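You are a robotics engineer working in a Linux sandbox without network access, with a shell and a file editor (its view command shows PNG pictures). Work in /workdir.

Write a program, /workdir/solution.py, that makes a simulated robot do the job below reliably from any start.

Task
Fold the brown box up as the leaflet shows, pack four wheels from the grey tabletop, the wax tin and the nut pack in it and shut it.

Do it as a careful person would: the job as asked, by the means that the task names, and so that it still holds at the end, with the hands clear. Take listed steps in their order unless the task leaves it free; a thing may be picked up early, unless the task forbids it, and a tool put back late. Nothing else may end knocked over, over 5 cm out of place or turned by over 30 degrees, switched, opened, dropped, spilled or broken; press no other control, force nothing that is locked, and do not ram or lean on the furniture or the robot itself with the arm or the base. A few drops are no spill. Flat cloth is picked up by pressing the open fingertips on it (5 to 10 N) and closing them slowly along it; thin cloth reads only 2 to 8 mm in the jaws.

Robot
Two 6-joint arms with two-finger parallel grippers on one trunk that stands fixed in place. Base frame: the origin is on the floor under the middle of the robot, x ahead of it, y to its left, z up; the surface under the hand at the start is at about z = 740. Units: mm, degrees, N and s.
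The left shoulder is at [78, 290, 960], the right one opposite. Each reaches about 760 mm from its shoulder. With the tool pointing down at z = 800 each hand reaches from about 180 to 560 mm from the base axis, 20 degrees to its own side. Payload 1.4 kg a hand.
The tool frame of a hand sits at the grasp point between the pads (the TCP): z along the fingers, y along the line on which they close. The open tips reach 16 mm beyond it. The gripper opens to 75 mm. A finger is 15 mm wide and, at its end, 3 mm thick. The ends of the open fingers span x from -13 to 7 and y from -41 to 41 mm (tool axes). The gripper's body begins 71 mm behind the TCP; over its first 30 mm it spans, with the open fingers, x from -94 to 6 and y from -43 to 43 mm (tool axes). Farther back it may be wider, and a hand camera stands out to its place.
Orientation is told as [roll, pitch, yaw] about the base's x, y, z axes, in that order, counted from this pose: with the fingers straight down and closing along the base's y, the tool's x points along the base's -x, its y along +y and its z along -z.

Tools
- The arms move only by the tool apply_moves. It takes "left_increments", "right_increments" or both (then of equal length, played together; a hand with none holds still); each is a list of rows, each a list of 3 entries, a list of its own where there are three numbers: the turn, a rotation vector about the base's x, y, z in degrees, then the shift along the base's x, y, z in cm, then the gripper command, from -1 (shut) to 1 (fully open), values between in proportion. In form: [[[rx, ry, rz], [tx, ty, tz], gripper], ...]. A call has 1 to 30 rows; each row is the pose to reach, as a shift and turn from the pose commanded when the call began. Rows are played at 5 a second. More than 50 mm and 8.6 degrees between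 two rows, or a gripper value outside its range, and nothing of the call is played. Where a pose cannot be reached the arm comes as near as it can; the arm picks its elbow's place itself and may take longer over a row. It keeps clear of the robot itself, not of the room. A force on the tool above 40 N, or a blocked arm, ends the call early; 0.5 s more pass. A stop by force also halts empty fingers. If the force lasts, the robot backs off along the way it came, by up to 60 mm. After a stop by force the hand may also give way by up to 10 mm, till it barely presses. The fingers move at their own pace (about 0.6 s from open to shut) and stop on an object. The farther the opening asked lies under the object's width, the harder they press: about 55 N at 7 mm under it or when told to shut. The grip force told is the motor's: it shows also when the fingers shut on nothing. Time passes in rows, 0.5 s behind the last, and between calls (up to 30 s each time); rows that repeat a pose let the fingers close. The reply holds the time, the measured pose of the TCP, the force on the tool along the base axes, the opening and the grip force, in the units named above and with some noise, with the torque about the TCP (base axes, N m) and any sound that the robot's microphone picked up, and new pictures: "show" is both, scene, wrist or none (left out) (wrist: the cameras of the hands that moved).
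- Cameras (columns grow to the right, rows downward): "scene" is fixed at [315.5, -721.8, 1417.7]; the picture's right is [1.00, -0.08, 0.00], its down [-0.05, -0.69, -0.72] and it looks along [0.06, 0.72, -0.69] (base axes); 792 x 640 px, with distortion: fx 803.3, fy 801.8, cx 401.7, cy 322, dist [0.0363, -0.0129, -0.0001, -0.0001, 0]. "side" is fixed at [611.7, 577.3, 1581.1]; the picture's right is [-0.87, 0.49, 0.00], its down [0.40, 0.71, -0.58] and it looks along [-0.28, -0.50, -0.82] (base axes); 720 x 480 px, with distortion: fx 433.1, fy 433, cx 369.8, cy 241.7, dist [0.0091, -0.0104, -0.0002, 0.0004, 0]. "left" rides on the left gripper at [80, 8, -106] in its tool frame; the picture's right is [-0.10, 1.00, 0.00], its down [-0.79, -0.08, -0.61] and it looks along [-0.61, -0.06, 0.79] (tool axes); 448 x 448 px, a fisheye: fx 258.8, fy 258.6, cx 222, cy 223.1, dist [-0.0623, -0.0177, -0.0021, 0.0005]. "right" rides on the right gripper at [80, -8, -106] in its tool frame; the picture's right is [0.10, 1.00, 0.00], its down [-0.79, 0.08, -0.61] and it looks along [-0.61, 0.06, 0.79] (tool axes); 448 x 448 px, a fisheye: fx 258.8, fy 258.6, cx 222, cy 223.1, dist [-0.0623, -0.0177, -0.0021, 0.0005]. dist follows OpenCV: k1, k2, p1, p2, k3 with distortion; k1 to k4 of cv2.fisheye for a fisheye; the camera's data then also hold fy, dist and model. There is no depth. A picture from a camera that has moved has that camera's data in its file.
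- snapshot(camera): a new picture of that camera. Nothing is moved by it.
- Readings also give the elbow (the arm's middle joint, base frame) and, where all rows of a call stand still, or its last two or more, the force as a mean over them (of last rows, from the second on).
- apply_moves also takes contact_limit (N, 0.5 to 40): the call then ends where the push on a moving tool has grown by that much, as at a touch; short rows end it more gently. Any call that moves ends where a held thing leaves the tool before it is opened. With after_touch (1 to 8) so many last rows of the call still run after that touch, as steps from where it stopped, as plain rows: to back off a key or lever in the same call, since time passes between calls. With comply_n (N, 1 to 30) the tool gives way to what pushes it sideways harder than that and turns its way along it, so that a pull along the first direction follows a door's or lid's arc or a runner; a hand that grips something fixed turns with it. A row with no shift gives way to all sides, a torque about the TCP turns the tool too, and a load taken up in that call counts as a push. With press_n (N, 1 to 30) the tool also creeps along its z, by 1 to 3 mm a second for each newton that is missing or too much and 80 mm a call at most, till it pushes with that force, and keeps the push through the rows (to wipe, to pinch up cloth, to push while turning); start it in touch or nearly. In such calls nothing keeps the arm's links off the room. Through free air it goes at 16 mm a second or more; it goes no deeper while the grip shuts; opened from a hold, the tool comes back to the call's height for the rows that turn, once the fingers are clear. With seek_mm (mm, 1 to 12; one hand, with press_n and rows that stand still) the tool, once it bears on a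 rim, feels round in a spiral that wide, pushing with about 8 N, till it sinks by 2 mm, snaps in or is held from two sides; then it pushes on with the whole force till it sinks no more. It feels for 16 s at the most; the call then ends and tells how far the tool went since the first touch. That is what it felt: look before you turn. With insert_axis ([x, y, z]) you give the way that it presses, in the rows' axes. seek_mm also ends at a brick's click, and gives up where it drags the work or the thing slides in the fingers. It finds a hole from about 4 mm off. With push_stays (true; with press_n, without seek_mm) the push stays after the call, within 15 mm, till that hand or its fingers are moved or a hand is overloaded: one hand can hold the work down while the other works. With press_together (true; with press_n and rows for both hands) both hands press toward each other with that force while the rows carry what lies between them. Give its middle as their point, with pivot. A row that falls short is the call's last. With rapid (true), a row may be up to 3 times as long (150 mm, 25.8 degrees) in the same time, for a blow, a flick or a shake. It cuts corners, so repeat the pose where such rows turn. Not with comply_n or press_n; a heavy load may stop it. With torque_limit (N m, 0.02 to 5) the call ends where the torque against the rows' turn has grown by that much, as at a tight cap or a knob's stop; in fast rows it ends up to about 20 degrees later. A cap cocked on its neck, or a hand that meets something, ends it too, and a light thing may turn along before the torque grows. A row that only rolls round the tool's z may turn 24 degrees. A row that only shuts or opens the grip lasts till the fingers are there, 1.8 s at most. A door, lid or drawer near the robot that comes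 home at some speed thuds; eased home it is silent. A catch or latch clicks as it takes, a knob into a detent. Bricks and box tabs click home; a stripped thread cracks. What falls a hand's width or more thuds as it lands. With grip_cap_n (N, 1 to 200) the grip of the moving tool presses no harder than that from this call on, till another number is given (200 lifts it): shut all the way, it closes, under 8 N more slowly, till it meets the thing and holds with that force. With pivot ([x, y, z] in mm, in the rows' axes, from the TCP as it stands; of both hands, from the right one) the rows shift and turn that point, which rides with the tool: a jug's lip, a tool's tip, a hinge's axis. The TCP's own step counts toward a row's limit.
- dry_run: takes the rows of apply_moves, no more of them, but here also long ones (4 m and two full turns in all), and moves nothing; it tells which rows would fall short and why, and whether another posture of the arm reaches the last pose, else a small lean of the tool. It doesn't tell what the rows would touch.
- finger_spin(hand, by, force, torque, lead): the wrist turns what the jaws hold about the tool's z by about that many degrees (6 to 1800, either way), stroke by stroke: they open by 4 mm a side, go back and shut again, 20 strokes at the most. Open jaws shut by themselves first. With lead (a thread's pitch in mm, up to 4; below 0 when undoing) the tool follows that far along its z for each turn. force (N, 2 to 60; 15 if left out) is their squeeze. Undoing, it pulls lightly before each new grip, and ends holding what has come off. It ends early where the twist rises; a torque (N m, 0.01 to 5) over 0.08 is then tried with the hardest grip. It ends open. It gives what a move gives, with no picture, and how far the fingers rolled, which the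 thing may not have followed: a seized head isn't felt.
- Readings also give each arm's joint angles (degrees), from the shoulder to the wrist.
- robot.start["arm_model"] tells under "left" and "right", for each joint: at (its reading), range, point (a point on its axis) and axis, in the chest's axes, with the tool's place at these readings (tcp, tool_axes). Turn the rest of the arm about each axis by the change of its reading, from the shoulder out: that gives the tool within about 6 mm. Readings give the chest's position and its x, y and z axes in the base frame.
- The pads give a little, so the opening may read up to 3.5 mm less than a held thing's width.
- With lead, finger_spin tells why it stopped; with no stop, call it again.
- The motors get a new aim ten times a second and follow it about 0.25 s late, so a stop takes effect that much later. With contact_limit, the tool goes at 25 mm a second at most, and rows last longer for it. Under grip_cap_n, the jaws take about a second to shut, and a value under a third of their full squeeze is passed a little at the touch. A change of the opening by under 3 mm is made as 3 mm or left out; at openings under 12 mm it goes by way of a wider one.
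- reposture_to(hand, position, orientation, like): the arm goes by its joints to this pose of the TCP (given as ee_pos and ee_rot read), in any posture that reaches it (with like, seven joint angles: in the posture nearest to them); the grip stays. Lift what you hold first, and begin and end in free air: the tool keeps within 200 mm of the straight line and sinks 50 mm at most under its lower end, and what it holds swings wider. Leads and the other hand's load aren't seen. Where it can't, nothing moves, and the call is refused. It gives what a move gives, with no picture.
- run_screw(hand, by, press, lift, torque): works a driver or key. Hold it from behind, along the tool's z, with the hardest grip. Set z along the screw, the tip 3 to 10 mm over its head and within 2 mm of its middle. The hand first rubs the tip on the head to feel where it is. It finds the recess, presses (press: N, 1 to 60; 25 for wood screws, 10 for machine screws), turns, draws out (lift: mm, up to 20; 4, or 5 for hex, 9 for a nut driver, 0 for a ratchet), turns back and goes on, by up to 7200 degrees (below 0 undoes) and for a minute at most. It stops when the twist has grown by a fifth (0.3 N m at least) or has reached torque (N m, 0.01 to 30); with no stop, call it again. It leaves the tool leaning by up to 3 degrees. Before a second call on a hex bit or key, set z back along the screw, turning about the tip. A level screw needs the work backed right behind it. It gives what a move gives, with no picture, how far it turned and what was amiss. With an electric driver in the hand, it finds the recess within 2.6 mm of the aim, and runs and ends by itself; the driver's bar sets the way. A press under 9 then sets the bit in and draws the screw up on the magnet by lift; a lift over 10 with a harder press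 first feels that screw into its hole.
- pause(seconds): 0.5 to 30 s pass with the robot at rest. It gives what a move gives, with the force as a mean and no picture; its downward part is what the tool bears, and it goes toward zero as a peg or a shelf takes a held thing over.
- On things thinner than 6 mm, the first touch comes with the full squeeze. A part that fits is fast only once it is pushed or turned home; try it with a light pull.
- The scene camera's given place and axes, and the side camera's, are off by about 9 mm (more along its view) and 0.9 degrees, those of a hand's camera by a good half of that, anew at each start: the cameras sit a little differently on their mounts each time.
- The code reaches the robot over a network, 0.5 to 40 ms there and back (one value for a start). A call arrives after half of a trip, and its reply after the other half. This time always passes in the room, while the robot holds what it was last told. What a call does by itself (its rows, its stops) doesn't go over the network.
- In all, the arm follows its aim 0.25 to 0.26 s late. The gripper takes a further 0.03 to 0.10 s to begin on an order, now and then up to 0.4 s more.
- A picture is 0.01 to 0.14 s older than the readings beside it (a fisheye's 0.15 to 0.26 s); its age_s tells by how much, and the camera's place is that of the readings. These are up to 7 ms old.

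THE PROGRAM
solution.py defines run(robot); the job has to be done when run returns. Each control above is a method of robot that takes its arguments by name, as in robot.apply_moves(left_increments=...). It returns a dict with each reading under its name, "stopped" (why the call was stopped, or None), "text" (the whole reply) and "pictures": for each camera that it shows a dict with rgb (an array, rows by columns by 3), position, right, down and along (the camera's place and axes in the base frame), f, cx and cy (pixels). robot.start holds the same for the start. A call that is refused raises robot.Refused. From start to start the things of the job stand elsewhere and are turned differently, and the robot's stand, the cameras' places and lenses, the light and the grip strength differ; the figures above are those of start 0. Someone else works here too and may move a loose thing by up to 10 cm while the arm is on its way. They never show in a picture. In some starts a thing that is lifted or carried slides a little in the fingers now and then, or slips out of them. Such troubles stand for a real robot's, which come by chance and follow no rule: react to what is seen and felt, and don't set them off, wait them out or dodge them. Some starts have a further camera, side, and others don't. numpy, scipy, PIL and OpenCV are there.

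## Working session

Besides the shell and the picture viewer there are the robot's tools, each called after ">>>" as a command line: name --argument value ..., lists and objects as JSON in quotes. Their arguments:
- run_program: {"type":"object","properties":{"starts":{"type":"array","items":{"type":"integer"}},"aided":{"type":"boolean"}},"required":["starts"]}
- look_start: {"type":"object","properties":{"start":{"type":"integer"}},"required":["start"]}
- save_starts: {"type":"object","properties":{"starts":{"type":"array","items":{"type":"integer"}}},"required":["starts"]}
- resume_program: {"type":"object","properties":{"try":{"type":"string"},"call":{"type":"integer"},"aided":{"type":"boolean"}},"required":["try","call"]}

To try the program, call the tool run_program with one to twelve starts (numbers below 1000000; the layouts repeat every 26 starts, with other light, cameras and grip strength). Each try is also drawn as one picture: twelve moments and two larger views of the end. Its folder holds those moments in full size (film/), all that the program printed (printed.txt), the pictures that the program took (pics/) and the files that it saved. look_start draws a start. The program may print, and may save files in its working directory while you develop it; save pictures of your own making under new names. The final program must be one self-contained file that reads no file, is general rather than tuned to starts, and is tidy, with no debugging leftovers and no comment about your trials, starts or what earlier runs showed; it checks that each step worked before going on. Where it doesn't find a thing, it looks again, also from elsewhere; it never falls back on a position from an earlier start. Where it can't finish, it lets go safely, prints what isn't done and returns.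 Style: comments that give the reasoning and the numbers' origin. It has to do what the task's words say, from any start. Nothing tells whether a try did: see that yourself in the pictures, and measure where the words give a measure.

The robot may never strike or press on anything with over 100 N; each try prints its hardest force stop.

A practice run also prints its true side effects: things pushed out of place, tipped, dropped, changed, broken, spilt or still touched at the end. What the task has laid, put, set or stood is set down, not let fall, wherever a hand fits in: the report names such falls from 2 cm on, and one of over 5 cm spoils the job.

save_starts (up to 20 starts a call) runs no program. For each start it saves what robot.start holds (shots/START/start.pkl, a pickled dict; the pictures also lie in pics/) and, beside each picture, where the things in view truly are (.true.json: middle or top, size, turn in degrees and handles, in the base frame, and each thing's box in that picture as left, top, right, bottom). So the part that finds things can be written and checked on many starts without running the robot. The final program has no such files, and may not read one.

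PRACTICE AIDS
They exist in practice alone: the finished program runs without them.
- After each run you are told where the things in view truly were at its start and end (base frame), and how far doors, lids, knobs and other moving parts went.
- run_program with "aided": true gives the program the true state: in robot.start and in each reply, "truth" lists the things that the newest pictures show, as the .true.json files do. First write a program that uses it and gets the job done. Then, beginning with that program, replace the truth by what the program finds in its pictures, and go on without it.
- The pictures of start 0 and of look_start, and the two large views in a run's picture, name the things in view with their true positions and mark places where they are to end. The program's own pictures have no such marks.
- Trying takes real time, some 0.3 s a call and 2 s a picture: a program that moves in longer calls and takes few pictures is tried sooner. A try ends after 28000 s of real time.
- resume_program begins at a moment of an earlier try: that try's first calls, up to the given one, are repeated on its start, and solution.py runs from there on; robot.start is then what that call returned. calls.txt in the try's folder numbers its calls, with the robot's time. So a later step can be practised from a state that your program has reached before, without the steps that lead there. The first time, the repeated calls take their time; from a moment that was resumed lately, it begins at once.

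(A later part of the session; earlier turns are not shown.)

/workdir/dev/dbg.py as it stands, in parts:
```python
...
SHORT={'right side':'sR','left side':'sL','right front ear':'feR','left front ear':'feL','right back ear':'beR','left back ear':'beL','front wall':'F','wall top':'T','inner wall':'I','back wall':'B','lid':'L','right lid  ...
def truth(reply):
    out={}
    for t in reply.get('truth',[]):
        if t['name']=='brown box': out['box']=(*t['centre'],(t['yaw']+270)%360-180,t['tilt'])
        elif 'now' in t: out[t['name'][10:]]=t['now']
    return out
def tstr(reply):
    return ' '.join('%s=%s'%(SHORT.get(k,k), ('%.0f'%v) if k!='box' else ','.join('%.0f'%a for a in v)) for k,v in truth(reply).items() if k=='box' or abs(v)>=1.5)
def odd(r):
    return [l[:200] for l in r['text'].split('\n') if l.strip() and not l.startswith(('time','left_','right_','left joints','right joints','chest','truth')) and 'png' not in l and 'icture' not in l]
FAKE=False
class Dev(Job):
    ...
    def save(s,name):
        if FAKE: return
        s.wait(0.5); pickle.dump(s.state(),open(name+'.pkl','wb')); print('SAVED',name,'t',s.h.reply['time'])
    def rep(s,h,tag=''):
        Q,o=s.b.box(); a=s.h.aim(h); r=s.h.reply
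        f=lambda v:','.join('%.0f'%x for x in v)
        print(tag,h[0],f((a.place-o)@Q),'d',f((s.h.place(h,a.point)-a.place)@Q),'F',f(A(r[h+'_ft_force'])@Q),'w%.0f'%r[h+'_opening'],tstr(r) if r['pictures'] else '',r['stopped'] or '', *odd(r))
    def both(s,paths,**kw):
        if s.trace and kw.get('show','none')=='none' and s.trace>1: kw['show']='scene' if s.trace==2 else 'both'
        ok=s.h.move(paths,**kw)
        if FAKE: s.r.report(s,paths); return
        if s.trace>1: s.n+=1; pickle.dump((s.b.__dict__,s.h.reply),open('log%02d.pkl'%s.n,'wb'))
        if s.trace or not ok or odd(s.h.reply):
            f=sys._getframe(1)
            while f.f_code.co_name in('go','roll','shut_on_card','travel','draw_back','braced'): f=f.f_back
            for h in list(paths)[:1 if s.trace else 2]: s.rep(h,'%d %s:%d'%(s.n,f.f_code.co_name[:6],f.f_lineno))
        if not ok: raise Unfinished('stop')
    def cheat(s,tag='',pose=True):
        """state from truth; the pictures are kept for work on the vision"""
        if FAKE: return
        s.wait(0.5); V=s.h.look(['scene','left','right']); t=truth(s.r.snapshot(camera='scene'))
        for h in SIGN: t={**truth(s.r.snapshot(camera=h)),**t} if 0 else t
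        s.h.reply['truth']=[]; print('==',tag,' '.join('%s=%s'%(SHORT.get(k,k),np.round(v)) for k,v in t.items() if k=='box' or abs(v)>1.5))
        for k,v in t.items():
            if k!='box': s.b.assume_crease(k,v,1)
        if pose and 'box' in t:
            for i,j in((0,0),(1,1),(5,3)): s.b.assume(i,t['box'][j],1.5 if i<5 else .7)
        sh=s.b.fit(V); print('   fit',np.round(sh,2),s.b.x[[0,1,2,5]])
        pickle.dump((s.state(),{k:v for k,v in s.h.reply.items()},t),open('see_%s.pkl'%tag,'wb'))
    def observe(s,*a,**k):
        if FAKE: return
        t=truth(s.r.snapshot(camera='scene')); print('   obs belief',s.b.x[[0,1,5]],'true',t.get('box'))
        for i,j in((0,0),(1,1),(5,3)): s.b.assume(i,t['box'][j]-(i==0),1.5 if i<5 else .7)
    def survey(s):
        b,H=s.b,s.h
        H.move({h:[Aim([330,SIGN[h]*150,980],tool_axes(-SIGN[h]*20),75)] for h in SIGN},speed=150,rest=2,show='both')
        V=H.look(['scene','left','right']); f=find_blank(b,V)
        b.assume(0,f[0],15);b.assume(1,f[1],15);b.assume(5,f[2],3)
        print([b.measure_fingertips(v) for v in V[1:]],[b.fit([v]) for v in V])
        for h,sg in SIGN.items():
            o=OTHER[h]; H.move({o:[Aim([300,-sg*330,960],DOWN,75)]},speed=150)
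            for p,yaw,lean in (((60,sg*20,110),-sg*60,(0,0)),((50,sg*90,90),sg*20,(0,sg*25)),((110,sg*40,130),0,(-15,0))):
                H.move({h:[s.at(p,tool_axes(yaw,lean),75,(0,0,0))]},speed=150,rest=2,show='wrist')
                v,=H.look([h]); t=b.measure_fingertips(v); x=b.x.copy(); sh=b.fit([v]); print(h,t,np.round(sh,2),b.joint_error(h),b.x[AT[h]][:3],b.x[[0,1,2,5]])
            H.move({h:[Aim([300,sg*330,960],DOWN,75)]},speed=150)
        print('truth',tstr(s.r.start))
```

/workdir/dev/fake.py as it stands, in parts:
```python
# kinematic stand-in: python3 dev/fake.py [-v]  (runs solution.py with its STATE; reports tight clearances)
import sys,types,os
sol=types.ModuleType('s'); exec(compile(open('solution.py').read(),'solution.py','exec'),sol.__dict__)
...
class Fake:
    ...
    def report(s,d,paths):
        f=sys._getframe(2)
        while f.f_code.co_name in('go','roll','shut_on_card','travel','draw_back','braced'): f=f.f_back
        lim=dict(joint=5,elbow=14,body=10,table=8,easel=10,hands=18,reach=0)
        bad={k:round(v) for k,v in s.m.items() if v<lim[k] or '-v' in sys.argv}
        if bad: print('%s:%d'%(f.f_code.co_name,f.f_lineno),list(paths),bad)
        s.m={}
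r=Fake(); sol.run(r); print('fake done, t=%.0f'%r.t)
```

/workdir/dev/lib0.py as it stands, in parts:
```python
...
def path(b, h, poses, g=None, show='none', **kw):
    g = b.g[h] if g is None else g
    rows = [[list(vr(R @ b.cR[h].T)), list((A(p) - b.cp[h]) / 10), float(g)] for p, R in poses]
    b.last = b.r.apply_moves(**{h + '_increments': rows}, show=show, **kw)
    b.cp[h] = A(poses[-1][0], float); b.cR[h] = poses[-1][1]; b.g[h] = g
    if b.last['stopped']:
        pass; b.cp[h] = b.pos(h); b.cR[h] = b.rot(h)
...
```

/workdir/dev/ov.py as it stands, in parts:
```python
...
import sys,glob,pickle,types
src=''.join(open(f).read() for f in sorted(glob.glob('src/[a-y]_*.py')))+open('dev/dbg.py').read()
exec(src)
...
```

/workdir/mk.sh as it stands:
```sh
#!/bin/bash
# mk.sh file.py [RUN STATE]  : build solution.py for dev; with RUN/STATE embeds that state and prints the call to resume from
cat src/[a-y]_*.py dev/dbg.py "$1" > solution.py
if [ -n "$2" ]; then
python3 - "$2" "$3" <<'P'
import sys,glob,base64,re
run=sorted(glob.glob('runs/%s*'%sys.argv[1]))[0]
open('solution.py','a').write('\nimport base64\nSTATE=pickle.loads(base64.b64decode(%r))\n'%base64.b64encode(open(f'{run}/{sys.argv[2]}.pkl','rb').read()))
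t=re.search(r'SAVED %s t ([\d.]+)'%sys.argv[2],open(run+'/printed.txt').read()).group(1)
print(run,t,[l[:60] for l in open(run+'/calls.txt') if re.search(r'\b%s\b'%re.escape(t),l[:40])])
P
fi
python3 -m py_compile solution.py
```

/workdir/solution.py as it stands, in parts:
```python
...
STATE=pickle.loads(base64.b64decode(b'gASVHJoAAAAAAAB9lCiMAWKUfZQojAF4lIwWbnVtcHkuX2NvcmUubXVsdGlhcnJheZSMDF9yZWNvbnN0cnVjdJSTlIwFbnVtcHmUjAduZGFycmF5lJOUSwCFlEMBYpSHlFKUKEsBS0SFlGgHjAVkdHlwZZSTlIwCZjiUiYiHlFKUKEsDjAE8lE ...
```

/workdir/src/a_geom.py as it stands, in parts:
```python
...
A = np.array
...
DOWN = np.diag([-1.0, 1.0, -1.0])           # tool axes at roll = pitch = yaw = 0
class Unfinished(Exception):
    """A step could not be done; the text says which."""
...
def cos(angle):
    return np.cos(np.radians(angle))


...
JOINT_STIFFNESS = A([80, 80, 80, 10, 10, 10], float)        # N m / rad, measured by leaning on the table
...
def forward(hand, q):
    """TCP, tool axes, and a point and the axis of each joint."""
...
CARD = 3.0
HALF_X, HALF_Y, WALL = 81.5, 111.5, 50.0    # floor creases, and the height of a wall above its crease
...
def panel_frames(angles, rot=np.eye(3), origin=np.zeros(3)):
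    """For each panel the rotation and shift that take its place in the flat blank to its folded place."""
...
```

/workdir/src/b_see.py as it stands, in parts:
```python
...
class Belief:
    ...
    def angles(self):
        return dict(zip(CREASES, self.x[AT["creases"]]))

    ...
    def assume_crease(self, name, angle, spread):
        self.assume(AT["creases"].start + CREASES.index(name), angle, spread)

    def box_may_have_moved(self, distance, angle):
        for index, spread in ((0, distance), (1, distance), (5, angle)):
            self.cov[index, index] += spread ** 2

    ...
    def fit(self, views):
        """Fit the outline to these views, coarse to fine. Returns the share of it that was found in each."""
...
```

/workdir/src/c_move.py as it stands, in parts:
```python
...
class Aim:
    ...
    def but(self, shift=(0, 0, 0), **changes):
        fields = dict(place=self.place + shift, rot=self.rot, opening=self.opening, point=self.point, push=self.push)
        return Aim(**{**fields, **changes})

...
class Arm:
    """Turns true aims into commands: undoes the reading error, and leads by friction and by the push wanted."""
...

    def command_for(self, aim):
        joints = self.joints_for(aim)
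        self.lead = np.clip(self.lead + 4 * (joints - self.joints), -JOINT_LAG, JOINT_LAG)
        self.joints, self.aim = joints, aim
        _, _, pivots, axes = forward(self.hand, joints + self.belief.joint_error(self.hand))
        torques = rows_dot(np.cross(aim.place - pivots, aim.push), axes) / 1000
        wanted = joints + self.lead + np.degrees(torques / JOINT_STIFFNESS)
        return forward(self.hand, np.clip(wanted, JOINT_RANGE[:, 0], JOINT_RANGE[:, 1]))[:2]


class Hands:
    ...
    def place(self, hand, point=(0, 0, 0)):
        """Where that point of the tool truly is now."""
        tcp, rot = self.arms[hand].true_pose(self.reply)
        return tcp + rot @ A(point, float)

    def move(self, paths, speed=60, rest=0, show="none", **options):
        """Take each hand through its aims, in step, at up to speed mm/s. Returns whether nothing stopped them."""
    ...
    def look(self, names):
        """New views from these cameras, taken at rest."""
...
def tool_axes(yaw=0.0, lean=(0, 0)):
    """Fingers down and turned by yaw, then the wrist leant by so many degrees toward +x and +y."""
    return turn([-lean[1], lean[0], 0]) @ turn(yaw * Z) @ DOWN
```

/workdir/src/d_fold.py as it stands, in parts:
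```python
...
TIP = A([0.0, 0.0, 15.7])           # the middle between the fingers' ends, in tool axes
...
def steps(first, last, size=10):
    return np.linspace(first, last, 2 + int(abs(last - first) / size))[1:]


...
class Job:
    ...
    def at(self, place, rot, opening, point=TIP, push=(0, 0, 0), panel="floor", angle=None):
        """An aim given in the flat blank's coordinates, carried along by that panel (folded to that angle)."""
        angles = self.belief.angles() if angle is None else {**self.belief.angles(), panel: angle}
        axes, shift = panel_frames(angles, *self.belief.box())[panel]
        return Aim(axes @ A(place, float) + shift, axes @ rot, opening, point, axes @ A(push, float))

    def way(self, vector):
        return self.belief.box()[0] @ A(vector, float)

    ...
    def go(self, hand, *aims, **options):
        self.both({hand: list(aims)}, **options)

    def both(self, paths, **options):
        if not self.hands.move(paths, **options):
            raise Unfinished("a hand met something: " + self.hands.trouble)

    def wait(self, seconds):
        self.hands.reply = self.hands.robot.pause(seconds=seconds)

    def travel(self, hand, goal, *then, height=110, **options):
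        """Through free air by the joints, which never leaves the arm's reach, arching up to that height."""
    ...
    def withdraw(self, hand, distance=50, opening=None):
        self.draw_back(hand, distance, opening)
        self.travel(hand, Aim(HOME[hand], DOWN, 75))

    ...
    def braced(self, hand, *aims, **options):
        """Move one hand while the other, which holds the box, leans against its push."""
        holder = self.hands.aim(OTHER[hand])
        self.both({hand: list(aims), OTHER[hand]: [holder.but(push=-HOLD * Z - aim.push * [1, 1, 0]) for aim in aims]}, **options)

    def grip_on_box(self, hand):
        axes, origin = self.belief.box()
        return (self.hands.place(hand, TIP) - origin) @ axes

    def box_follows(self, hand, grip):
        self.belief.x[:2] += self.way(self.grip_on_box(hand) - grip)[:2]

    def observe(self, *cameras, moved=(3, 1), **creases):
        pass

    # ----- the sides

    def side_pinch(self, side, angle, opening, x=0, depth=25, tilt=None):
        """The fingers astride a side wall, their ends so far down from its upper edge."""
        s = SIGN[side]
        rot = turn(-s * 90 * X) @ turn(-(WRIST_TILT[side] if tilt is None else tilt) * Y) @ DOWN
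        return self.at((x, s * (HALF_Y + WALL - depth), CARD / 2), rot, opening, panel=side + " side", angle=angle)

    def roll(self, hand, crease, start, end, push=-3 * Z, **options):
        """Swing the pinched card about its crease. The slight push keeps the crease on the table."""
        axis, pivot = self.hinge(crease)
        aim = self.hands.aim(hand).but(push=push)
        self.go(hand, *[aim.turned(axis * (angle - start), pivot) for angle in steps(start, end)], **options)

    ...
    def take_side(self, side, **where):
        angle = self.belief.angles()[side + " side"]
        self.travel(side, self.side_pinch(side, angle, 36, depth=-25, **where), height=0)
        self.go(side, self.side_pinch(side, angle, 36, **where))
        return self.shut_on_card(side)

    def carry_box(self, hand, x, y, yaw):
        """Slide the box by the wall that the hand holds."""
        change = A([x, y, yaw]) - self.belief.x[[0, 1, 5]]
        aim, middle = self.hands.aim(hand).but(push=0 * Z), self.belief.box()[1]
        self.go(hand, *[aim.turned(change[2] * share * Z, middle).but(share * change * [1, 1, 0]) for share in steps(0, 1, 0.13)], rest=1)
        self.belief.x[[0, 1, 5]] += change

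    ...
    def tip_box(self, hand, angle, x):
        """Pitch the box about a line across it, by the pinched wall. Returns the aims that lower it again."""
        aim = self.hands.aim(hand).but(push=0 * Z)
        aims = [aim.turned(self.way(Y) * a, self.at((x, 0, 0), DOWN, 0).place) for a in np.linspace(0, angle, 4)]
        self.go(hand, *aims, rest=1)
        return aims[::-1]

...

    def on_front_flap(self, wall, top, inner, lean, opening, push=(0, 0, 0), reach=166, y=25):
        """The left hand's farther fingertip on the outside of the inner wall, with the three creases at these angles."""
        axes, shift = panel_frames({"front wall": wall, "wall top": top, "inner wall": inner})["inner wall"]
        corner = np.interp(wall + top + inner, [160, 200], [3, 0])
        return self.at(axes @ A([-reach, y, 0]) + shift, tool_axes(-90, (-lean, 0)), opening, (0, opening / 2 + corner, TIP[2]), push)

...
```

View /workdir/dev/v.png

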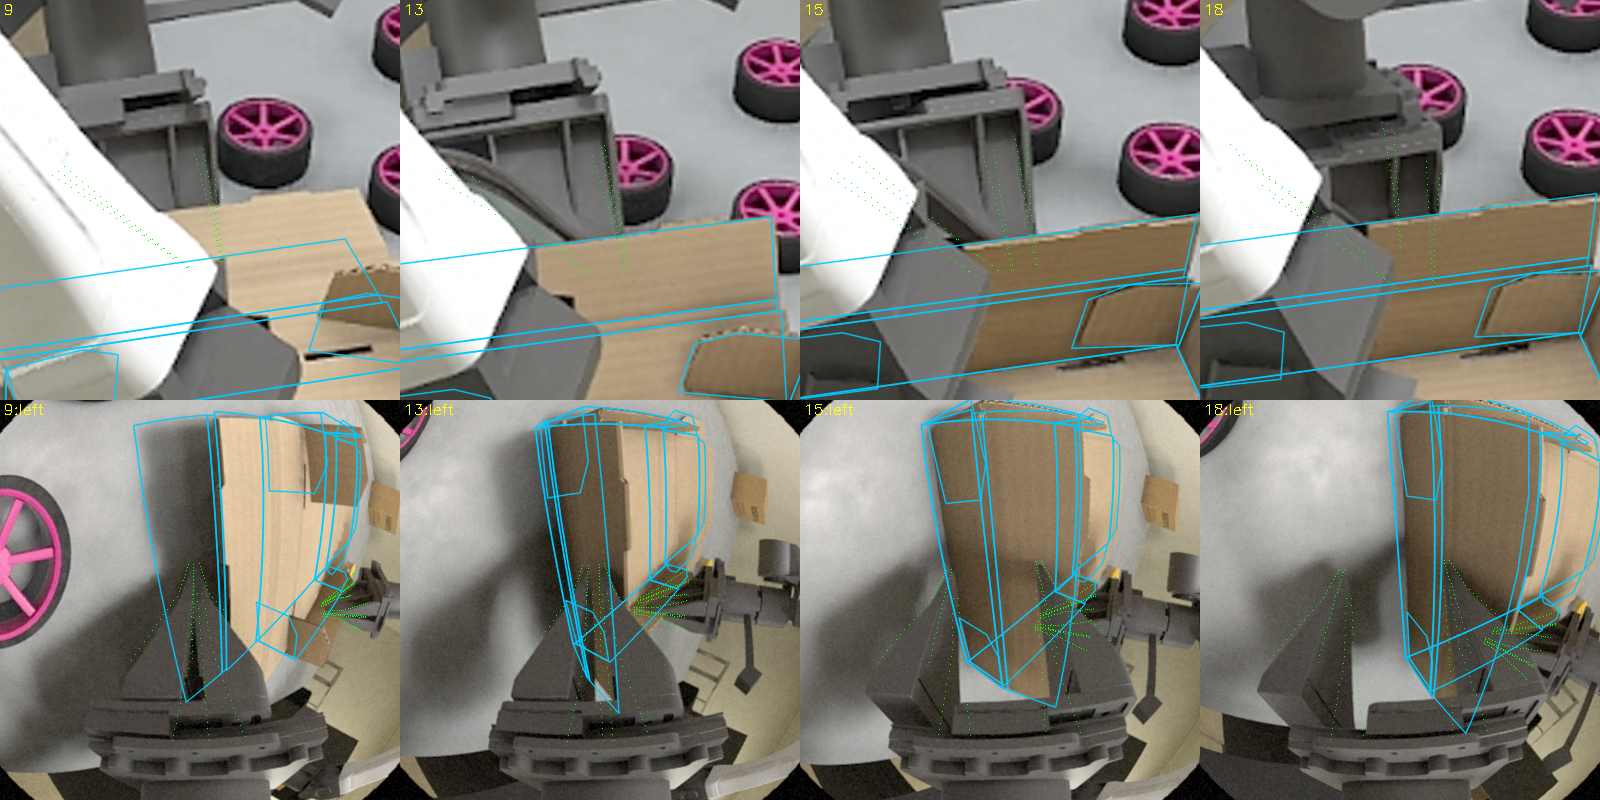

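```bash
cd /workdir
python3 - <<'P'
s=open('src/c_move.py').read()
s=s.replace('''    def command_for(self, aim):''','''    def force_for(self, miss):
        """The push that it takes to move the aim's point so much farther against the joints' give."""
        _, _, pivots, axes = forward(self.hand, self.joints)
        levers = np.cross(axes, self.aim.place - pivots)
        return np.linalg.solve(levers.T @ (levers / JOINT_STIFFNESS[:, None]) / 1000, miss)

    def command_for(self, aim):''')
open('src/c_move.py','w').write(s)
s=open('src/d_fold.py').read()
i=s.index('    def grip_on_box'); j=s.index('    # ----- the sides')
s=s[:i]+'''    def follow(self, hand, aims, most=16, move=None):
        """Go through the aims against springy card, adding to their push what each miss shows to be lacking."""
        extra = np.zeros(3)
        for aim in aims:
            for _ in range(4):
                push = aim.push + extra
                push *= min(1, most / (np.linalg.norm(push) + 1e-9))
                (move or self.braced)(hand, aim.but(push=push))
                miss = aim.place - self.hands.place(hand, aim.point)
                extra = push - aim.push + np.clip(0.7 * self.hands.arms[hand].force_for(miss), -2, 2)
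                if np.linalg.norm(miss) < 6:
                    break

    def observe(self, *cameras, moved=(6, 2)):
        self.belief.box_may_have_moved(*moved)
        return self.belief.fit(self.hands.look(cameras))

'''+s[j:]
i=s.index('    def on_front_flap')
s=s[:i]+'''    def on_front_flap(self, wall, top, inner, lean, opening, force, reach=172, y=25):
        """The left hand's farther fingertip on the outside of the inner wall, with the three creases at these angles."""
        axes, shift = panel_frames({"front wall": wall, "wall top": top, "inner wall": inner})["inner wall"]
        corner = np.interp(wall + top + inner, [160, 200], [3, 0])
        return self.at(axes @ A([-reach, y, 0]) + shift, tool_axes(-90, (-lean, 0)), opening, (0, opening / 2 + corner, TIP[2]), force * axes[:, 2])

    def raise_front_wall(self):
        self.take_side("right", x=15, tilt=-20)
        self.roll("right", "right side", self.belief.angles()["right side"], 93, 0 * Z)
        self.belief.assume_crease("right side", 92, 2)
        self.carry_box("right", 430, -70, -50)
        self.observe("scene")
        held = self.hands.aim("right")
        self.tip_box("right", 9, 150)
        low = self.at((-155, 25, 14), tool_axes(-90, (-45, 0)), 0)
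        self.travel("left", low.but(self.way([-50, 0, 60])), low.but(self.way([-45, 0, 3])))
        self.go("left", low)
        under = self.on_front_flap(14, 7, 6, 45, 0, 2.5, 152)
        self.both({"right": [held.but(push=-5 * Z - under.push * [1, 1, 0])], "left": [under]}, speed=40)
        self.braced("left", under)
        self.braced("left", *[self.on_front_flap(angle, 8, 7, 45, max(0, angle - 45), 3.5, 158) for angle in steps(14, 88)])
        for name, angle in (("front wall", 89), ("wall top", 6), ("inner wall", 5), ("left front ear", 90), ("right front ear", 90)):
            self.belief.assume_crease(name, angle, 3)
        self.observe("scene", "left")

    def roll_front_wall(self):
        def bent(bend):
            top = min(max(bend - 15, bend / 2), 95)
            lean = np.interp(bend, [20, 45, 90, 120, 135], [45, 35, 15, 3, 0])
            reach = np.interp(bend, [100, 150], [172, 166])
            tip = self.on_front_flap(90, top, bend - top, lean, 0, 0, reach)
            span = (tip.place - self.at((-HALF_X - CARD / 2, 0, 0), DOWN, 0).place) @ self.way(X)
            opening = span / cos(lean) + np.interp(bend, [30, 90, 120, 165, 180], [30, 8, 0, 0, -8])
            aim = self.on_front_flap(90, top, bend - top, lean, opening, np.interp(bend, [12, 36], [3, 8]), reach)
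            return aim.but(push=aim.push + self.way(X) * max(0, 2 - aim.push @ self.way(X)))

        self.follow("left", map(bent, range(12, 181, 12)))
        self.wait(2)
        self.withdraw("left", opening=30)
        self.withdraw("right", opening=30)
'''
open('src/d_fold.py','w').write(s)
s=open('dev/dbg.py').read()
i=s.index("    def observe(s"); j=s.index("    def survey(s)")
s=s[:i]+"""    def observe(s,*a,**k):
        if FAKE: return [1]
        x=s.b.x.copy(); sh=Job.observe(s,*a,**k); s.n+=1
        r=s.h.reply; r['truth']=s.r.snapshot(camera='scene').get('truth',[]) if 'truth' not in r or not r['truth'] else r['truth']; t=truth(r)
        pickle.dump((s.b.__dict__,r),open('log%02d.pkl'%s.n,'wb'))
        an=s.b.angles()
        print(s.n,'OBS',x[[0,1,5]],'->',s.b.x[[0,1,5]],'true',t.get('box'),np.round(sh,2)*100,' '.join('%s=%.0f/%.0f'%(SHORT[k],an[k],v) for k,v in t.items() if k!='box' and max(abs(v),abs(an[k]))>2.5))
        return sh
"""+s[j:]
s=s.replace("'draw_back','braced')","'draw_back','braced','follow')")
open('dev/dbg.py','w').write(s)
s=open('dev/fake.py').read()
s=s.replace("'draw_back','braced')","'draw_back','braced','follow')")
s=s.replace("r=Fake(); sol.run(r)","sol.Arm.force_for=lambda s,m:np.zeros(3)\nr=Fake(); sol.run(r)")
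open('dev/fake.py','w').write(s)
P
cat > dev/e6.py <<'P'
def run(robot):
    d=Dev(robot,STATE); d.trace=0
    d.raise_front_wall(); d.save('up'); d.trace=3
    d.roll_front_wall(); d.cheat('front'); d.save('front')
P
./mk.sh dev/e6.py 033 ears; python3 dev/fake.py | cut -c1-140 | uniq
```

```text
runs/033_start24 219.6 ['123 219.6 s pause\n']
fake done, t=82
```

>>> resume_program --try "033_start24" --call 123 --aided true

```text
start 24: the program crashed; ended at 265 s after 33 calls; force stops 0; side effects: tyre box front is still touched; tyre box inner is still touched; tyre box right side is still touched; picture: runs/040_start24/film.png
truly, at the start (base frame, mm): brown box middle [340.0, -43.0, 742.0], turned -83.0 degrees; wheel middle [318.0, 181.0, 754.0], turned -80.0 degrees; brown box inside top [341.0, -42.0, 743.0], turned -83.0 degrees; wheel middle [361.0, 320.0, 754.0], turned -74.0 degrees; wheel middle [463.0, 341.0, 754.0], turned -44.0 degrees; wheel middle [414.0, 187.0, 754.0], turned -52.0 degrees; wax tin middle [570.0, -275.0, 753.0], turned -9.0 degrees; nut pack middle [399.0, -339.0, 751.0], turned -177.0 degrees; brown box front wall middle [234.0, -56.0, 741.0], turned to 0.0 degrees (shut 90.0, open 0.0); brown box wall top middle [206.0, -59.0, 741.0], turned to 0.0 degrees (shut 90.0, open 0.0); brown box inner wall middle [179.0, -62.0, 741.0], turned to 0.0 degrees (shut 90.0, open 0.0); brown box right front ear middle [250.0, -191.0, 742.0], turned to 0.0 degrees (shut 90.0, open 0.0); brown box right side middle [356.0, -178.0, 742.0], turned to -0.0 degrees (shut 90.0, open 0.0); brown box left front ear middle [216.0, 79.0, 742.0], turned to 0.0 degrees (shut 90.0, open 0.0); brown box left side middle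 [323.0, 93.0, 742.0], turned to -0.0 degrees (shut 90.0, open 0.0); brown box back wall middle [445.0, -29.0, 742.0], turned to -0.0 degrees (shut 90.0, open 0.0)
truly, at the end (base frame, mm): brown box middle [436.0, -66.0, 743.0], turned -141.0 degrees; wheel middle [318.0, 182.0, 754.0], turned -80.0 degrees; brown box inside top [437.0, -67.0, 744.0], turned -141.0 degrees; wheel middle [361.0, 320.0, 754.0], turned -74.0 degrees; wheel middle [463.0, 341.0, 754.0], turned -44.0 degrees; wheel middle [414.0, 187.0, 754.0], turned -52.0 degrees; wax tin middle [478.0, -383.0, 753.0], turned 85.0 degrees; nut pack middle [399.0, -339.0, 751.0], turned -177.0 degrees; brown box right side middle [350.0, -136.0, 768.0], turned to 91.5 degrees (shut 90.0, open 0.0); brown box wall top middle [387.0, -6.0, 792.0], turned to 97.6 degrees (shut 90.0, open 0.0); brown box inner wall middle [398.0, -20.0, 772.0], turned to 44.5 degrees (shut 90.0, open 0.0); brown box front wall middle [384.0, -3.0, 768.0], turned to 90.4 degrees (shut 90.0, open 0.0); brown box left front ear middle [450.0, 47.0, 768.0], turned to 89.9 degrees (shut 90.0, open 0.0); brown box right back ear middle [418.0, -218.0, 766.0], turned to 1.5 degrees (shut 90.0, open 0.0); brown box right front ear middle [323.0, -57.0, 768.0], turned to 89.9 degrees (shut 90.0, open 0.0); brown box left side middle [522.0, 5.0, 767.0], turned to 90.0 degrees (shut 90.0, open 0.0)
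truly, parts that move: brown box front wall turns from 90 (shut) to 0 (open) degrees: 0 at the start, 0 to 90.6 on the way, 90.4 at the end; brown box wall top turns from 90 (shut) to 0 (open) degrees: 0 at the start, 0 to 97.9 on the way, 97.6 at the end; brown box inner wall turns from 90 (shut) to 0 (open) degrees: 0 at the start, 0 to 44.5 on the way, 44.5 at the end; brown box right front ear turns from 90 (shut) to 0 (open) degrees: 0 at the start, 0 to 91.2 on the way, 89.9 at the end; brown box right side turns from 90 (shut) to 0 (open) degrees: -0 at the start, -0 to 92 on the way, 91.5 at the end; brown box left front ear turns from 90 (shut) to 0 (open) degrees: 0 at the start, 0 to 99.8 on the way, 89.9 at the end; brown box left side turns from 90 (shut) to 0 (open) degrees: -0 at the start, -0 to 90.3 on the way, 90 at the end; brown box back wall turns from 90 (shut) to 0 (open) degrees: -0 at the start, -0 to 2.3 on the way, 0.1 at the end
 -41,25,50 d -5,-0,-1 F -2,-1,7 w49 box=436,-68,741,-50,0 sR=92 T=81 I=15 F=86 feL=93 feR=90 sL=87 
11 roll_f:969 l -43,25,42 d -5,-0,-4 F -1,0,6 w44 box=436,-68,741,-50,0 sR=92 T=95 I=18 F=87 feL=90 feR=90 sL=90 
12 roll_f:969 l -43,25,42 d -4,-0,-4 F -1,-1,5 w43 box=436,-68,741,-50,0 sR=92 T=95 I=18 F=87 feL=90 feR=90 sL=90 
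13 roll_f:969 l -47,25,36 d -4,-0,0 F -4,-1,5 w37 box=436,-68,741,-50,0 sR=92 T=98 I=19 F=88 feL=90 beR=2 feR=90 sL=90 
14 roll_f:969 l -52,25,32 d -3,-0,3 F -4,-1,6 w33 box=436,-68,741,-50,0 sR=92 T=98 I=25 F=88 feL=90 beR=2 feR=90 sL=90 
15 roll_f:969 l -57,25,29 d -2,0,6 F -1,-0,7 w27 box=436,-68,741,-50,0 sR=92 T=98 I=33 F=88 feL=90 beR=2 feR=90 sL=90 
16 roll_f:969 l -57,25,29 d -2,-0,6 F -1,-0,9 w27 box=436,-68,741,-50,0 sR=92 T=98 I=33 F=88 feL=90 beR=2 feR=90 sL=90 
17 roll_f:969 l -57,25,29 d -2,-0,6 F -3,-1,10 w27 box=436,-68,741,-50,0 sR=92 T=98 I=33 F=88 feL=90 beR=2 feR=90 sL=90 
18 roll_f:969 l -57,25,29 d -2,-0,5 F -5,-3,11 w27 box=436,-68,741,-50,0 sR=92 T=98 I=34 F=89 feL=90 beR=2 feR=90 sL=90 
19 roll_f:969 l -75,26,53 d 0,0,0 F -0,-1,0 w21 box=436,-66,743,-51,1 sR=92 T=98 I=44 F=90 feL=90 beR=2 feR=90 sL=90 stopped in row 1 (left hand): the held thing left the tool; the commanded pose is now the measured one stopped in row 1 (left hand): the held thing left the tool; the commanded pose is now the measured one
Traceback (most recent call last):
  File "solution.py", line 1052, in run
    d.roll_front_wall(); d.cheat('front'); d.save('front')
    ~~~~~~~~~~~~~~~~~^^
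  File "solution.py", line 969, in roll_front_wall
    self.follow("left", map(bent, range(12, 181, 12)))
    ~~~~~~~~~~~^^^^^^^^^^^^^^^^^^^^^^^^^^^^^^^^^^^^^^^
  File "solution.py", line 810, in follow
    (move or self.braced)(hand, aim.but(push=push))
    ~~~~~~~~~~~~~~~~~~~~~^^^^^^^^^^^^^^^^^^^^^^^^^^
  File "solution.py", line 801, in braced
    self.both({hand: list(aims), OTHER[hand]: [holder.but(push=-HOLD * Z - aim.push * [1, 1, 0]) for aim in aims]}, **options)
    ~~~~~~~~~^^^^^^^^^^^^^^^^^^^^^^^^^^^^^^^^^^^^^^^^^^^^^^^^^^^^^^^^^^^^^^^^^^^^^^^^^^^^^^^^^^^^^^^^^^^^^^^^^^^^^^^^^^^^^^^^^
  File "solution.py", line 1015, in both
    if not ok: raise Unfinished('stop')
               ^^^^^^^^^^^^^^^^^^^^^^^^
<run_path>.Unfinished: stop
```

```bash
cd /workdir; head -12 runs/040_start24/printed.txt | cut -c1-200; python3 dev/ov.py 040 left 70 8:left 12:left 18:left 19:left 8 12 18 19
```

```text
1 OBS [430. -70. -50.] -> [427.2 -63.  -48.9] true (428.0, -63.0, 742.0, -48.0, 0) [89.] sR=92/92 feR=81/80
2 OBS [427.2 -63.  -48.9] -> [436.4 -65.9 -50.9] true (436.0, -67.0, 741.0, -50.0, 0) [81. 76.] sR=92/92 I=3/5 T=4/6 F=83/82 feL=90/87 feR=90/89
SAVED up t 247.1
3 roll_f:969 l -75,25,92 d 2,-2,3 F -1,0,-2 w40 box=436,-67,741,-50,0 sR=92 I=6 T=7 F=90 feL=91 feR=90 
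4 roll_f:969 l -68,25,90 d 3,-3,2 F -6,-0,3 w51 box=436,-67,741,-50,0 sR=92 I=11 T=13 F=91 feL=92 feR=90 
5 roll_f:969 l -60,25,86 d 4,-3,2 F -7,0,4 w57 box=436,-67,741,-50,0 sR=92 I=14 T=22 F=91 feL=94 feR=91 sL=77 
6 roll_f:969 l -54,25,81 d 3,-2,2 F -2,-0,4 w60 box=436,-68,741,-50,0 sR=92 T=32 I=14 F=91 feL=96 feR=91 sL=78 
7 roll_f:969 l -48,25,74 d 3,-1,1 F -2,-1,7 w60 box=436,-68,741,-50,0 sR=92 T=43 I=14 F=91 feL=98 feR=91 sL=79 
8 roll_f:969 l -44,25,67 d 2,-0,-0 F 1,-0,5 w57 box=436,-68,741,-50,0 sR=92 T=55 I=14 F=90 feL=100 feR=90 sL=82 
9 roll_f:969 l -42,25,59 d -2,0,-2 F -2,-0,7 w53 box=436,-68,741,-50,0 sR=92 T=71 I=14 F=88 feL=98 feR=90 sL=85 
10 roll_f:969 l -41,25,50 d -5,-0,-1 F -2,-1,7 w49 box=436,-68,741,-50,0 sR=92 T=81 I=15 F=86 feL=93 feR=90 sL=87 
11 roll_f:969 l -43,25,42 d -5,-0,-4 F -1,0,6 w44 box=436,-68,741,-50,0 sR=92 T=95 I=18 F=87 feL=90 feR=90 sL=90 
```

View /workdir/dev/v.png

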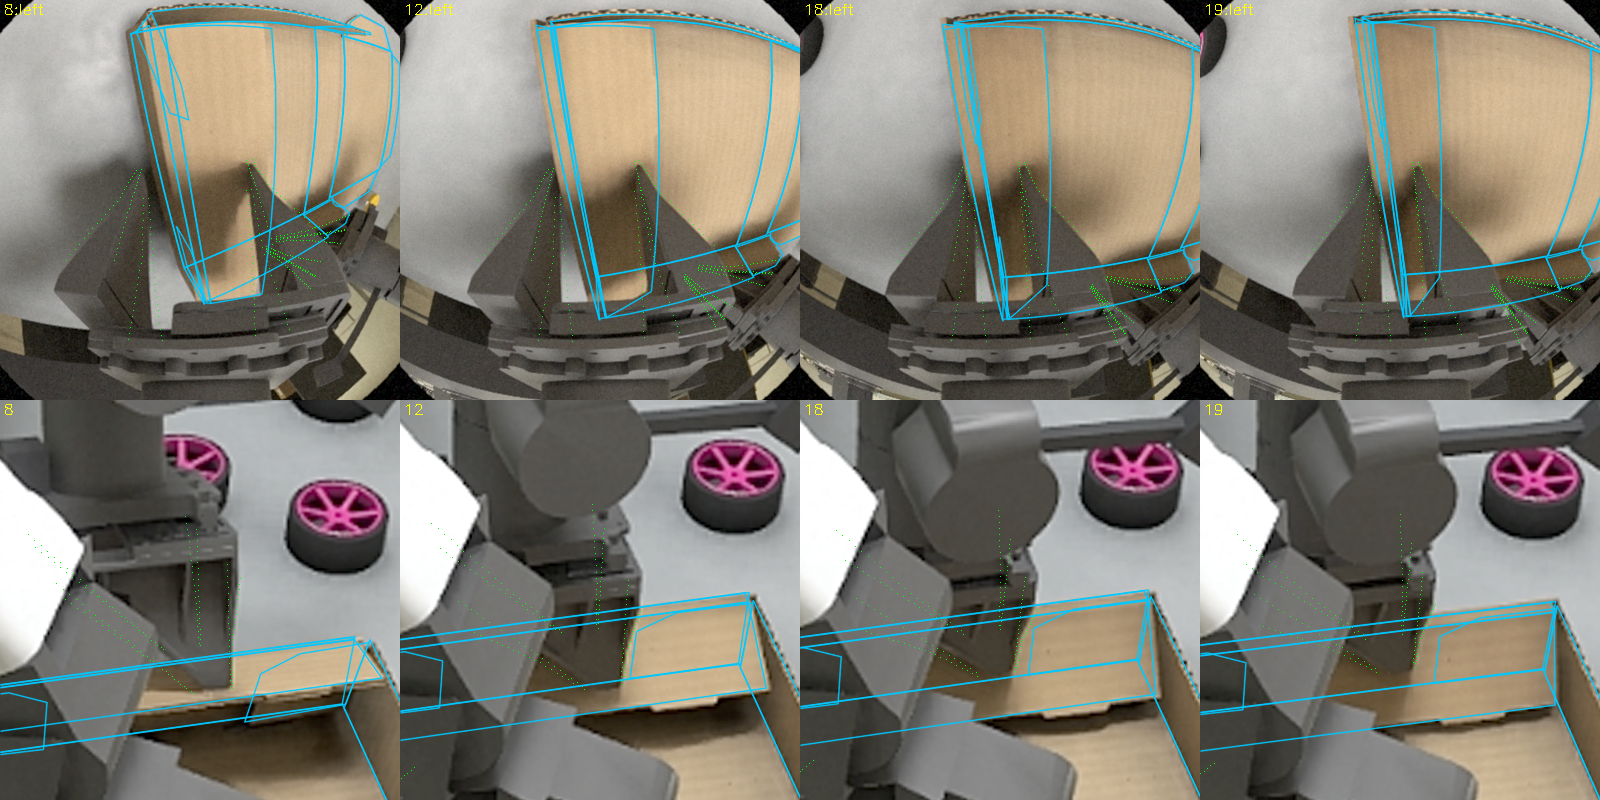

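```bash
cd /workdir; python3 - <<'P'
s=open('src/d_fold.py').read()
s=s.replace('''    def both(self, paths, **options):
        if not self.hands.move(paths, **options):
            raise Unfinished("a hand met something: " + self.hands.trouble)
''','''    def both(self, paths, yielding=False, **options):
        """Card that yields between the jaws is taken for a lost load and stops the call: then go on to the last aims."""
        for _ in range(4):
            if self.hands.move(paths, **options):
                return
            if not (yielding and "left the tool" in self.hands.trouble):
                break
            paths = {hand: path[-1:] for hand, path in paths.items()}
        raise Unfinished("a hand met something: " + self.hands.trouble)
''')
s=s.replace("(move or self.braced)(hand, aim.but(push=push))","self.braced(hand, aim.but(push=push), yielding=True)").replace(", most=16, move=None)",", most=14)")
s=s.replace('''        self.follow("left", map(bent, range(12, 181, 12)))
        self.wait(2)
''','''        self.follow("left", map(bent, range(12, 133, 12)))
        for bend in (144, 156, 168, 180):
            self.braced("left", bent(bend).but(push=-6 * Z), yielding=True, rest=2)
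        self.wait(2)
''')
open('src/d_fold.py','w').write(s)
s=open('dev/dbg.py').read()
i=s.index("    def both(s"); j=s.index("    def cheat(s")
s=s[:i]+"""    def both(s,paths,**kw):
        if s.trace>1 and kw.get('show','none')=='none': kw['show']='scene' if s.trace==2 else 'both'
        err=None
        try: Job.both(s,paths,**kw)
        except Unfinished as e: err=e
        if FAKE:
            s.r.report(s,paths)
            if err: raise err
            return
        if s.trace>1: s.n+=1; pickle.dump((s.b.__dict__,s.h.reply),open('log%02d.pkl'%s.n,'wb'))
        if s.trace or err or odd(s.h.reply):
            f=sys._getframe(1)
            while f.f_code.co_name in('go','roll','shut_on_card','travel','draw_back','braced','follow'): f=f.f_back
            for h in list(paths)[:1 if s.trace else 2]: s.rep(h,'%d %s:%d'%(s.n,f.f_code.co_name[:6],f.f_lineno))
        if err: raise err
"""+s[j:]
s=s.replace("tstr(r) if r['pictures'] else '',r['stopped'] or '', *odd(r))","tstr(r) if r['pictures'] else '', *odd(r))")
open('dev/dbg.py','w').write(s)
P
cat > dev/e6.py <<'P'
def run(robot):
    d=Dev(robot,STATE); d.trace=2
    d.roll_front_wall(); d.cheat('front'); d.save('front')
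P
./mk.sh dev/e6.py 040 up
```

```text
runs/040_start24 247.1 ['139 247.1 s pause\n']
```

>>> resume_program --try "040_start24" --call 139 --aided true

```text
start 24: the program ran to its end; ended at 291 s after 38 calls; force stops 0; side effects: none; picture: runs/041_start24/film.png
truly, at the start (base frame, mm): brown box middle [340.0, -43.0, 742.0], turned -83.0 degrees; wheel middle [318.0, 181.0, 754.0], turned -80.0 degrees; brown box inside top [341.0, -42.0, 743.0], turned -83.0 degrees; wheel middle [361.0, 320.0, 754.0], turned -74.0 degrees; wheel middle [463.0, 341.0, 754.0], turned -44.0 degrees; wheel middle [414.0, 187.0, 754.0], turned -52.0 degrees; wax tin middle [570.0, -275.0, 753.0], turned -9.0 degrees; nut pack middle [399.0, -339.0, 751.0], turned -177.0 degrees; brown box front wall middle [234.0, -56.0, 741.0], turned to 0.0 degrees (shut 90.0, open 0.0); brown box wall top middle [206.0, -59.0, 741.0], turned to 0.0 degrees (shut 90.0, open 0.0); brown box inner wall middle [179.0, -62.0, 741.0], turned to 0.0 degrees (shut 90.0, open 0.0); brown box right front ear middle [250.0, -191.0, 742.0], turned to 0.0 degrees (shut 90.0, open 0.0); brown box right side middle [356.0, -178.0, 742.0], turned to -0.0 degrees (shut 90.0, open 0.0); brown box left front ear middle [216.0, 79.0, 742.0], turned to 0.0 degrees (shut 90.0, open 0.0); brown box left side middle [323.0, 93.0, 742.0], turned to -0.0 degrees (shut 90.0, open 0.0); brown box back wall middle [445.0, -29.0, 742.0], turned to -0.0 degrees (shut 90.0, open 0.0)
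truly, at the end (base frame, mm): brown box middle [438.0, -66.0, 741.0], turned -140.0 degrees; wheel middle [318.0, 182.0, 754.0], turned -80.0 degrees; brown box inside top [439.0, -67.0, 743.0], turned -140.0 degrees; wheel middle [361.0, 320.0, 754.0], turned -74.0 degrees; wheel middle [463.0, 341.0, 754.0], turned -44.0 degrees; wheel middle [414.0, 187.0, 754.0], turned -52.0 degrees; wax tin middle [479.0, -382.0, 753.0], turned 83.0 degrees; nut pack middle [399.0, -339.0, 751.0], turned -177.0 degrees; brown box wall top middle [367.0, 20.0, 783.0], turned to 57.7 degrees (shut 90.0, open 0.0); brown box inner wall middle [380.0, 4.0, 801.0], turned to 31.7 degrees (shut 90.0, open 0.0); brown box right back ear middle [418.0, -220.0, 766.0], turned to 1.5 degrees (shut 90.0, open 0.0); brown box right lid wing middle [475.0, -308.0, 742.0], turned to 1.2 degrees (shut 90.0, open 0.0); brown box left front ear middle [452.0, 53.0, 770.0], turned to 80.9 degrees (shut 90.0, open 0.0); brown box front wall middle [376.0, 9.0, 761.0], turned to 51.2 degrees (shut 90.0, open 0.0); brown box right side middle [350.0, -139.0, 766.0], turned to 82.3 degrees (shut 90.0, open 0.0); brown box right front ear middle [319.0, -57.0, 770.0], turned to 81.2 degrees (shut 90.0, open 0.0)
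truly, parts that move: brown box front wall turns from 90 (shut) to 0 (open) degrees: 0 at the start, 0 to 90.6 on the way, 51.2 at the end; brown box wall top turns from 90 (shut) to 0 (open) degrees: 0 at the start, 0 to 98.9 on the way, 57.7 at the end; brown box inner wall turns from 90 (shut) to 0 (open) degrees: 0 at the start, 0 to 58.3 on the way, 31.7 at the end; brown box right front ear turns from 90 (shut) to 0 (open) degrees: 0 at the start, 0 to 90.8 on the way, 81.2 at the end; brown box right side turns from 90 (shut) to 0 (open) degrees: -0 at the start, -0 to 92 on the way, 82.3 at the end; brown box left front ear turns from 90 (shut) to 0 (open) degrees: 0 at the start, 0 to 97.9 on the way, 80.9 at the end; brown box left side turns from 90 (shut) to 0 (open) degrees: -0 at the start, -0 to 90.9 on the way, 82.5 at the end; brown box back wall turns from 90 (shut) to 0 (open) degrees: -0 at the start, -0 to 2.3 on the way, -0 at the end
9 sL=89
11 roll_f:975 l -42,25,59 d -9,-0,-9 F -1,-1,4 w54 box=436,-67,741,-50,0 sR=92 T=92 I=11 F=78 feL=89 feR=89 sL=89
12 roll_f:975 l -42,25,59 d -8,-0,-8 F -0,-0,2 w53 box=436,-67,741,-50,0 sR=92 T=92 I=10 F=78 feL=89 feR=89 sL=89
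13 roll_f:975 l -41,25,50 d -8,-1,-2 F -3,0,3 w49 box=436,-67,741,-50,0 sR=92 T=93 I=10 F=80 feL=92 beR=2 feR=89 sL=90
14 roll_f:975 l -41,25,50 d -7,-0,-2 F -2,-0,4 w49 box=436,-67,741,-50,0 sR=92 T=93 I=10 F=82 feL=94 beR=2 feR=89 sL=90
15 roll_f:975 l -41,25,50 d -5,-1,-3 F -4,0,3 w49 box=436,-67,741,-50,0 sR=92 T=93 I=9 F=84 feL=96 beR=2 feR=89 sL=90
16 roll_f:975 l -41,25,50 d -4,-1,-3 F -4,-1,4 w49 box=436,-67,741,-50,0 sR=92 T=93 I=9 F=84 feL=96 beR=2 feR=89 sL=90
17 roll_f:975 l -43,25,42 d -0,-0,1 F -5,-0,4 w43 box=436,-67,741,-50,0 sR=92 T=96 I=8 F=87 feL=95 beR=2 feR=90 sL=91
18 roll_f:975 l -47,25,36 d -2,0,4 F -8,-1,5 w36 box=436,-67,741,-50,0 sR=92 T=98 I=12 F=90 feL=92 beR=2 feR=90 sL=90
19 roll_f:975 l -52,25,32 d -1,0,7 F -7,-2,5 w33 box=436,-67,741,-50,0 sR=92 T=98 I=16 F=90 feL=91 beR=2 feR=90 sL=90
20 roll_f:975 l -52,25,32 d -1,0,7 F -6,-1,9 w33 box=436,-67,741,-50,0 sR=92 T=98 I=16 F=90 feL=91 beR=2 feR=90 sL=90
21 roll_f:975 l -52,25,32 d -0,0,6 F -5,-2,10 w33 box=436,-67,741,-50,0 sR=92 T=98 I=16 F=90 feL=90 beR=2 feR=90 sL=90
22 roll_f:975 l -52,25,32 d -1,0,6 F -5,-2,9 w33 box=436,-67,741,-50,0 sR=92 T=98 I=16 F=90 feL=90 beR=2 feR=90 sL=90
23 roll_f:977 l -57,25,29 d -1,-1,8 F 2,-1,12 w28 box=436,-67,741,-50,0 sR=92 T=99 I=22 F=90 feL=90 beR=2 feR=90 sL=90
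24 roll_f:977 l -62,25,26 d -1,-0,11 F 2,-0,10 w22 box=436,-67,741,-50,0 sR=92 T=99 I=33 F=90 feL=90 beR=2 feR=90 sL=90
25 roll_f:977 l -68,25,24 d -2,0,12 F -7,-2,13 w13 box=437,-68,741,-50,0 sR=92 T=98 F=90 I=58 feL=90 beR=2 feR=90 sL=90
26 roll_f:977 l -74,25,23 d -2,0,13 F -5,-3,14 w13 box=437,-68,741,-50,0 sR=92 T=99 F=90 I=58 feL=90 beR=2 feR=90 sL=90
27 withdr:792 l -74,25,73 d -3,-0,-5 F 1,-0,-2 w30 box=437,-68,741,-50,0 sR=92 I=33 T=65 F=62 feL=84 beR=2 feR=89 sL=82
28 withdr:793 l -314,67,221 d -0,-3,-4 F 2,2,1 w75 box=437,-68,741,-50,0 sR=92 beR=2 feR=89 I=32 F=52 T=58
29 withdr:792 r 30,-113,72 d 3,-1,-6 F 0,1,-2 w30 box=438,-66,741,-50,0 sR=82 beR=2 feR=81 I=32 F=51 T=58
30 withdr:793 r 151,-312,221 d 2,0,-4 F 3,3,0 w72 box=438,-66,741,-50,0 T=58 I=32 beR=2 feL=81 F=51 sR=82 feR=81
== front box=[438. -66. 741. -50.   0.] T=58.0 I=32.0 feL=81.0 F=51.0 sR=82.0 feR=81.0
   fit [0.9 0.7 0.8] [436.9 -67.   -1.2 -50.8]
SAVED front t 290.9
```

```bash
cd /workdir; head -11 runs/041_start24/printed.txt | cut -c1-250
```

```text
1 roll_f:975 l -75,25,92 d 2,-2,3 F -3,-1,-4 w40 box=436,-67,741,-50,0 sR=92 I=5 T=7 F=90 feL=91 feR=90
2 roll_f:975 l -68,25,90 d 4,-3,4 F -6,-0,3 w51 box=436,-67,741,-50,0 sR=92 I=11 T=13 F=91 feL=92 feR=90
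3 roll_f:975 l -68,25,90 d 4,-2,3 F -7,-1,4 w51 box=436,-67,741,-50,0 sR=92 I=11 T=13 F=91 feL=92 feR=90
4 roll_f:975 l -60,25,86 d 5,-2,3 F -6,-1,4 w57 box=436,-67,741,-50,0 sR=92 I=14 T=22 F=91 feL=94 feR=91 sL=77
5 roll_f:975 l -60,25,86 d 5,-1,3 F -3,0,4 w57 box=436,-67,741,-50,0 sR=92 I=14 T=23 F=91 feL=94 feR=91 sL=77
6 roll_f:975 l -54,25,81 d 2,-2,3 F -4,-1,5 w60 box=436,-67,741,-50,0 sR=92 I=14 T=31 F=91 feL=95 feR=91 sL=77
7 roll_f:975 l -48,25,74 d 2,-0,2 F -3,-0,6 w60 box=436,-67,741,-50,0 sR=92 T=42 I=14 F=90 feL=98 feR=90 sL=79
8 roll_f:975 l -44,25,67 d -3,0,-3 F 1,-0,6 w57 box=436,-67,741,-50,0 sR=92 T=64 I=13 F=86 feL=94 feR=90 sL=83
9 roll_f:975 l -42,25,59 d -10,-0,-10 F -1,-0,5 w54 box=436,-67,741,-50,0 sR=92 T=91 I=12 F=78 feL=89 feR=89 sL=89
10 roll_f:975 l -42,25,59 d -10,-0,-9 F 3,-0,5 w54 box=436,-67,741,-50,0 sR=92 T=91 I=12 F=78 feL=89 feR=89 sL=89
11 roll_f:975 l -42,25,59 d -9,-0,-9 F -1,-1,4 w54 box=436,-67,741,-50,0 sR=92 T=92 I=11 F=78 feL=89 feR=89 sL=89
```

```bash
cd /workdir; python3 - <<'P'
s=open('src/d_fold.py').read()
i=s.index('    def roll_front_wall')
s=s[:i]+'''    def roll_front_wall(self):
        def bent(bend):
            top = min(max(bend - 15, bend / 2), 98)
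            lean = np.interp(bend, [20, 45, 80, 110, 125], [45, 35, 18, 5, 0])
            tip = self.on_front_flap(90, top, bend - top, lean, 0, 0, 173)
            span = (tip.place - self.at((-HALF_X - CARD / 2, 0, 0), DOWN, 0).place) @ self.way(X)
            aim = self.on_front_flap(90, top, bend - top, lean, span / cos(lean) + np.interp(bend, [30, 85, 110], [30, 5, 0]),
                                     np.interp(bend, [12, 36], [3, 7]), 173)
            return aim.but(push=aim.push + self.way(X) * max(0, 3.5 - aim.push @ self.way(X)))

        def astride(opening, height, down):
            return self.at((-HALF_X - CARD / 2, 25, height), tool_axes(-90), opening, (0, -opening / 2, TIP[2]), (2, 0, -down))

        self.follow("left", map(bent, range(12, 121, 12)))
        self.follow("left", [astride(36, 24, 8), astride(32, 15, 8)], most=18)
        for opening in (24, 16, 0):
            self.braced("left", astride(max(opening, 9), 13, 6).but(opening=opening), yielding=True, rest=3)
        self.wait(2)
        self.withdraw("left", opening=30)
        self.withdraw("right", opening=30)
'''
open('src/d_fold.py','w').write(s)
P
./mk.sh dev/e6.py 040 up
```

```text
runs/040_start24 247.1 ['139 247.1 s pause\n']
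```

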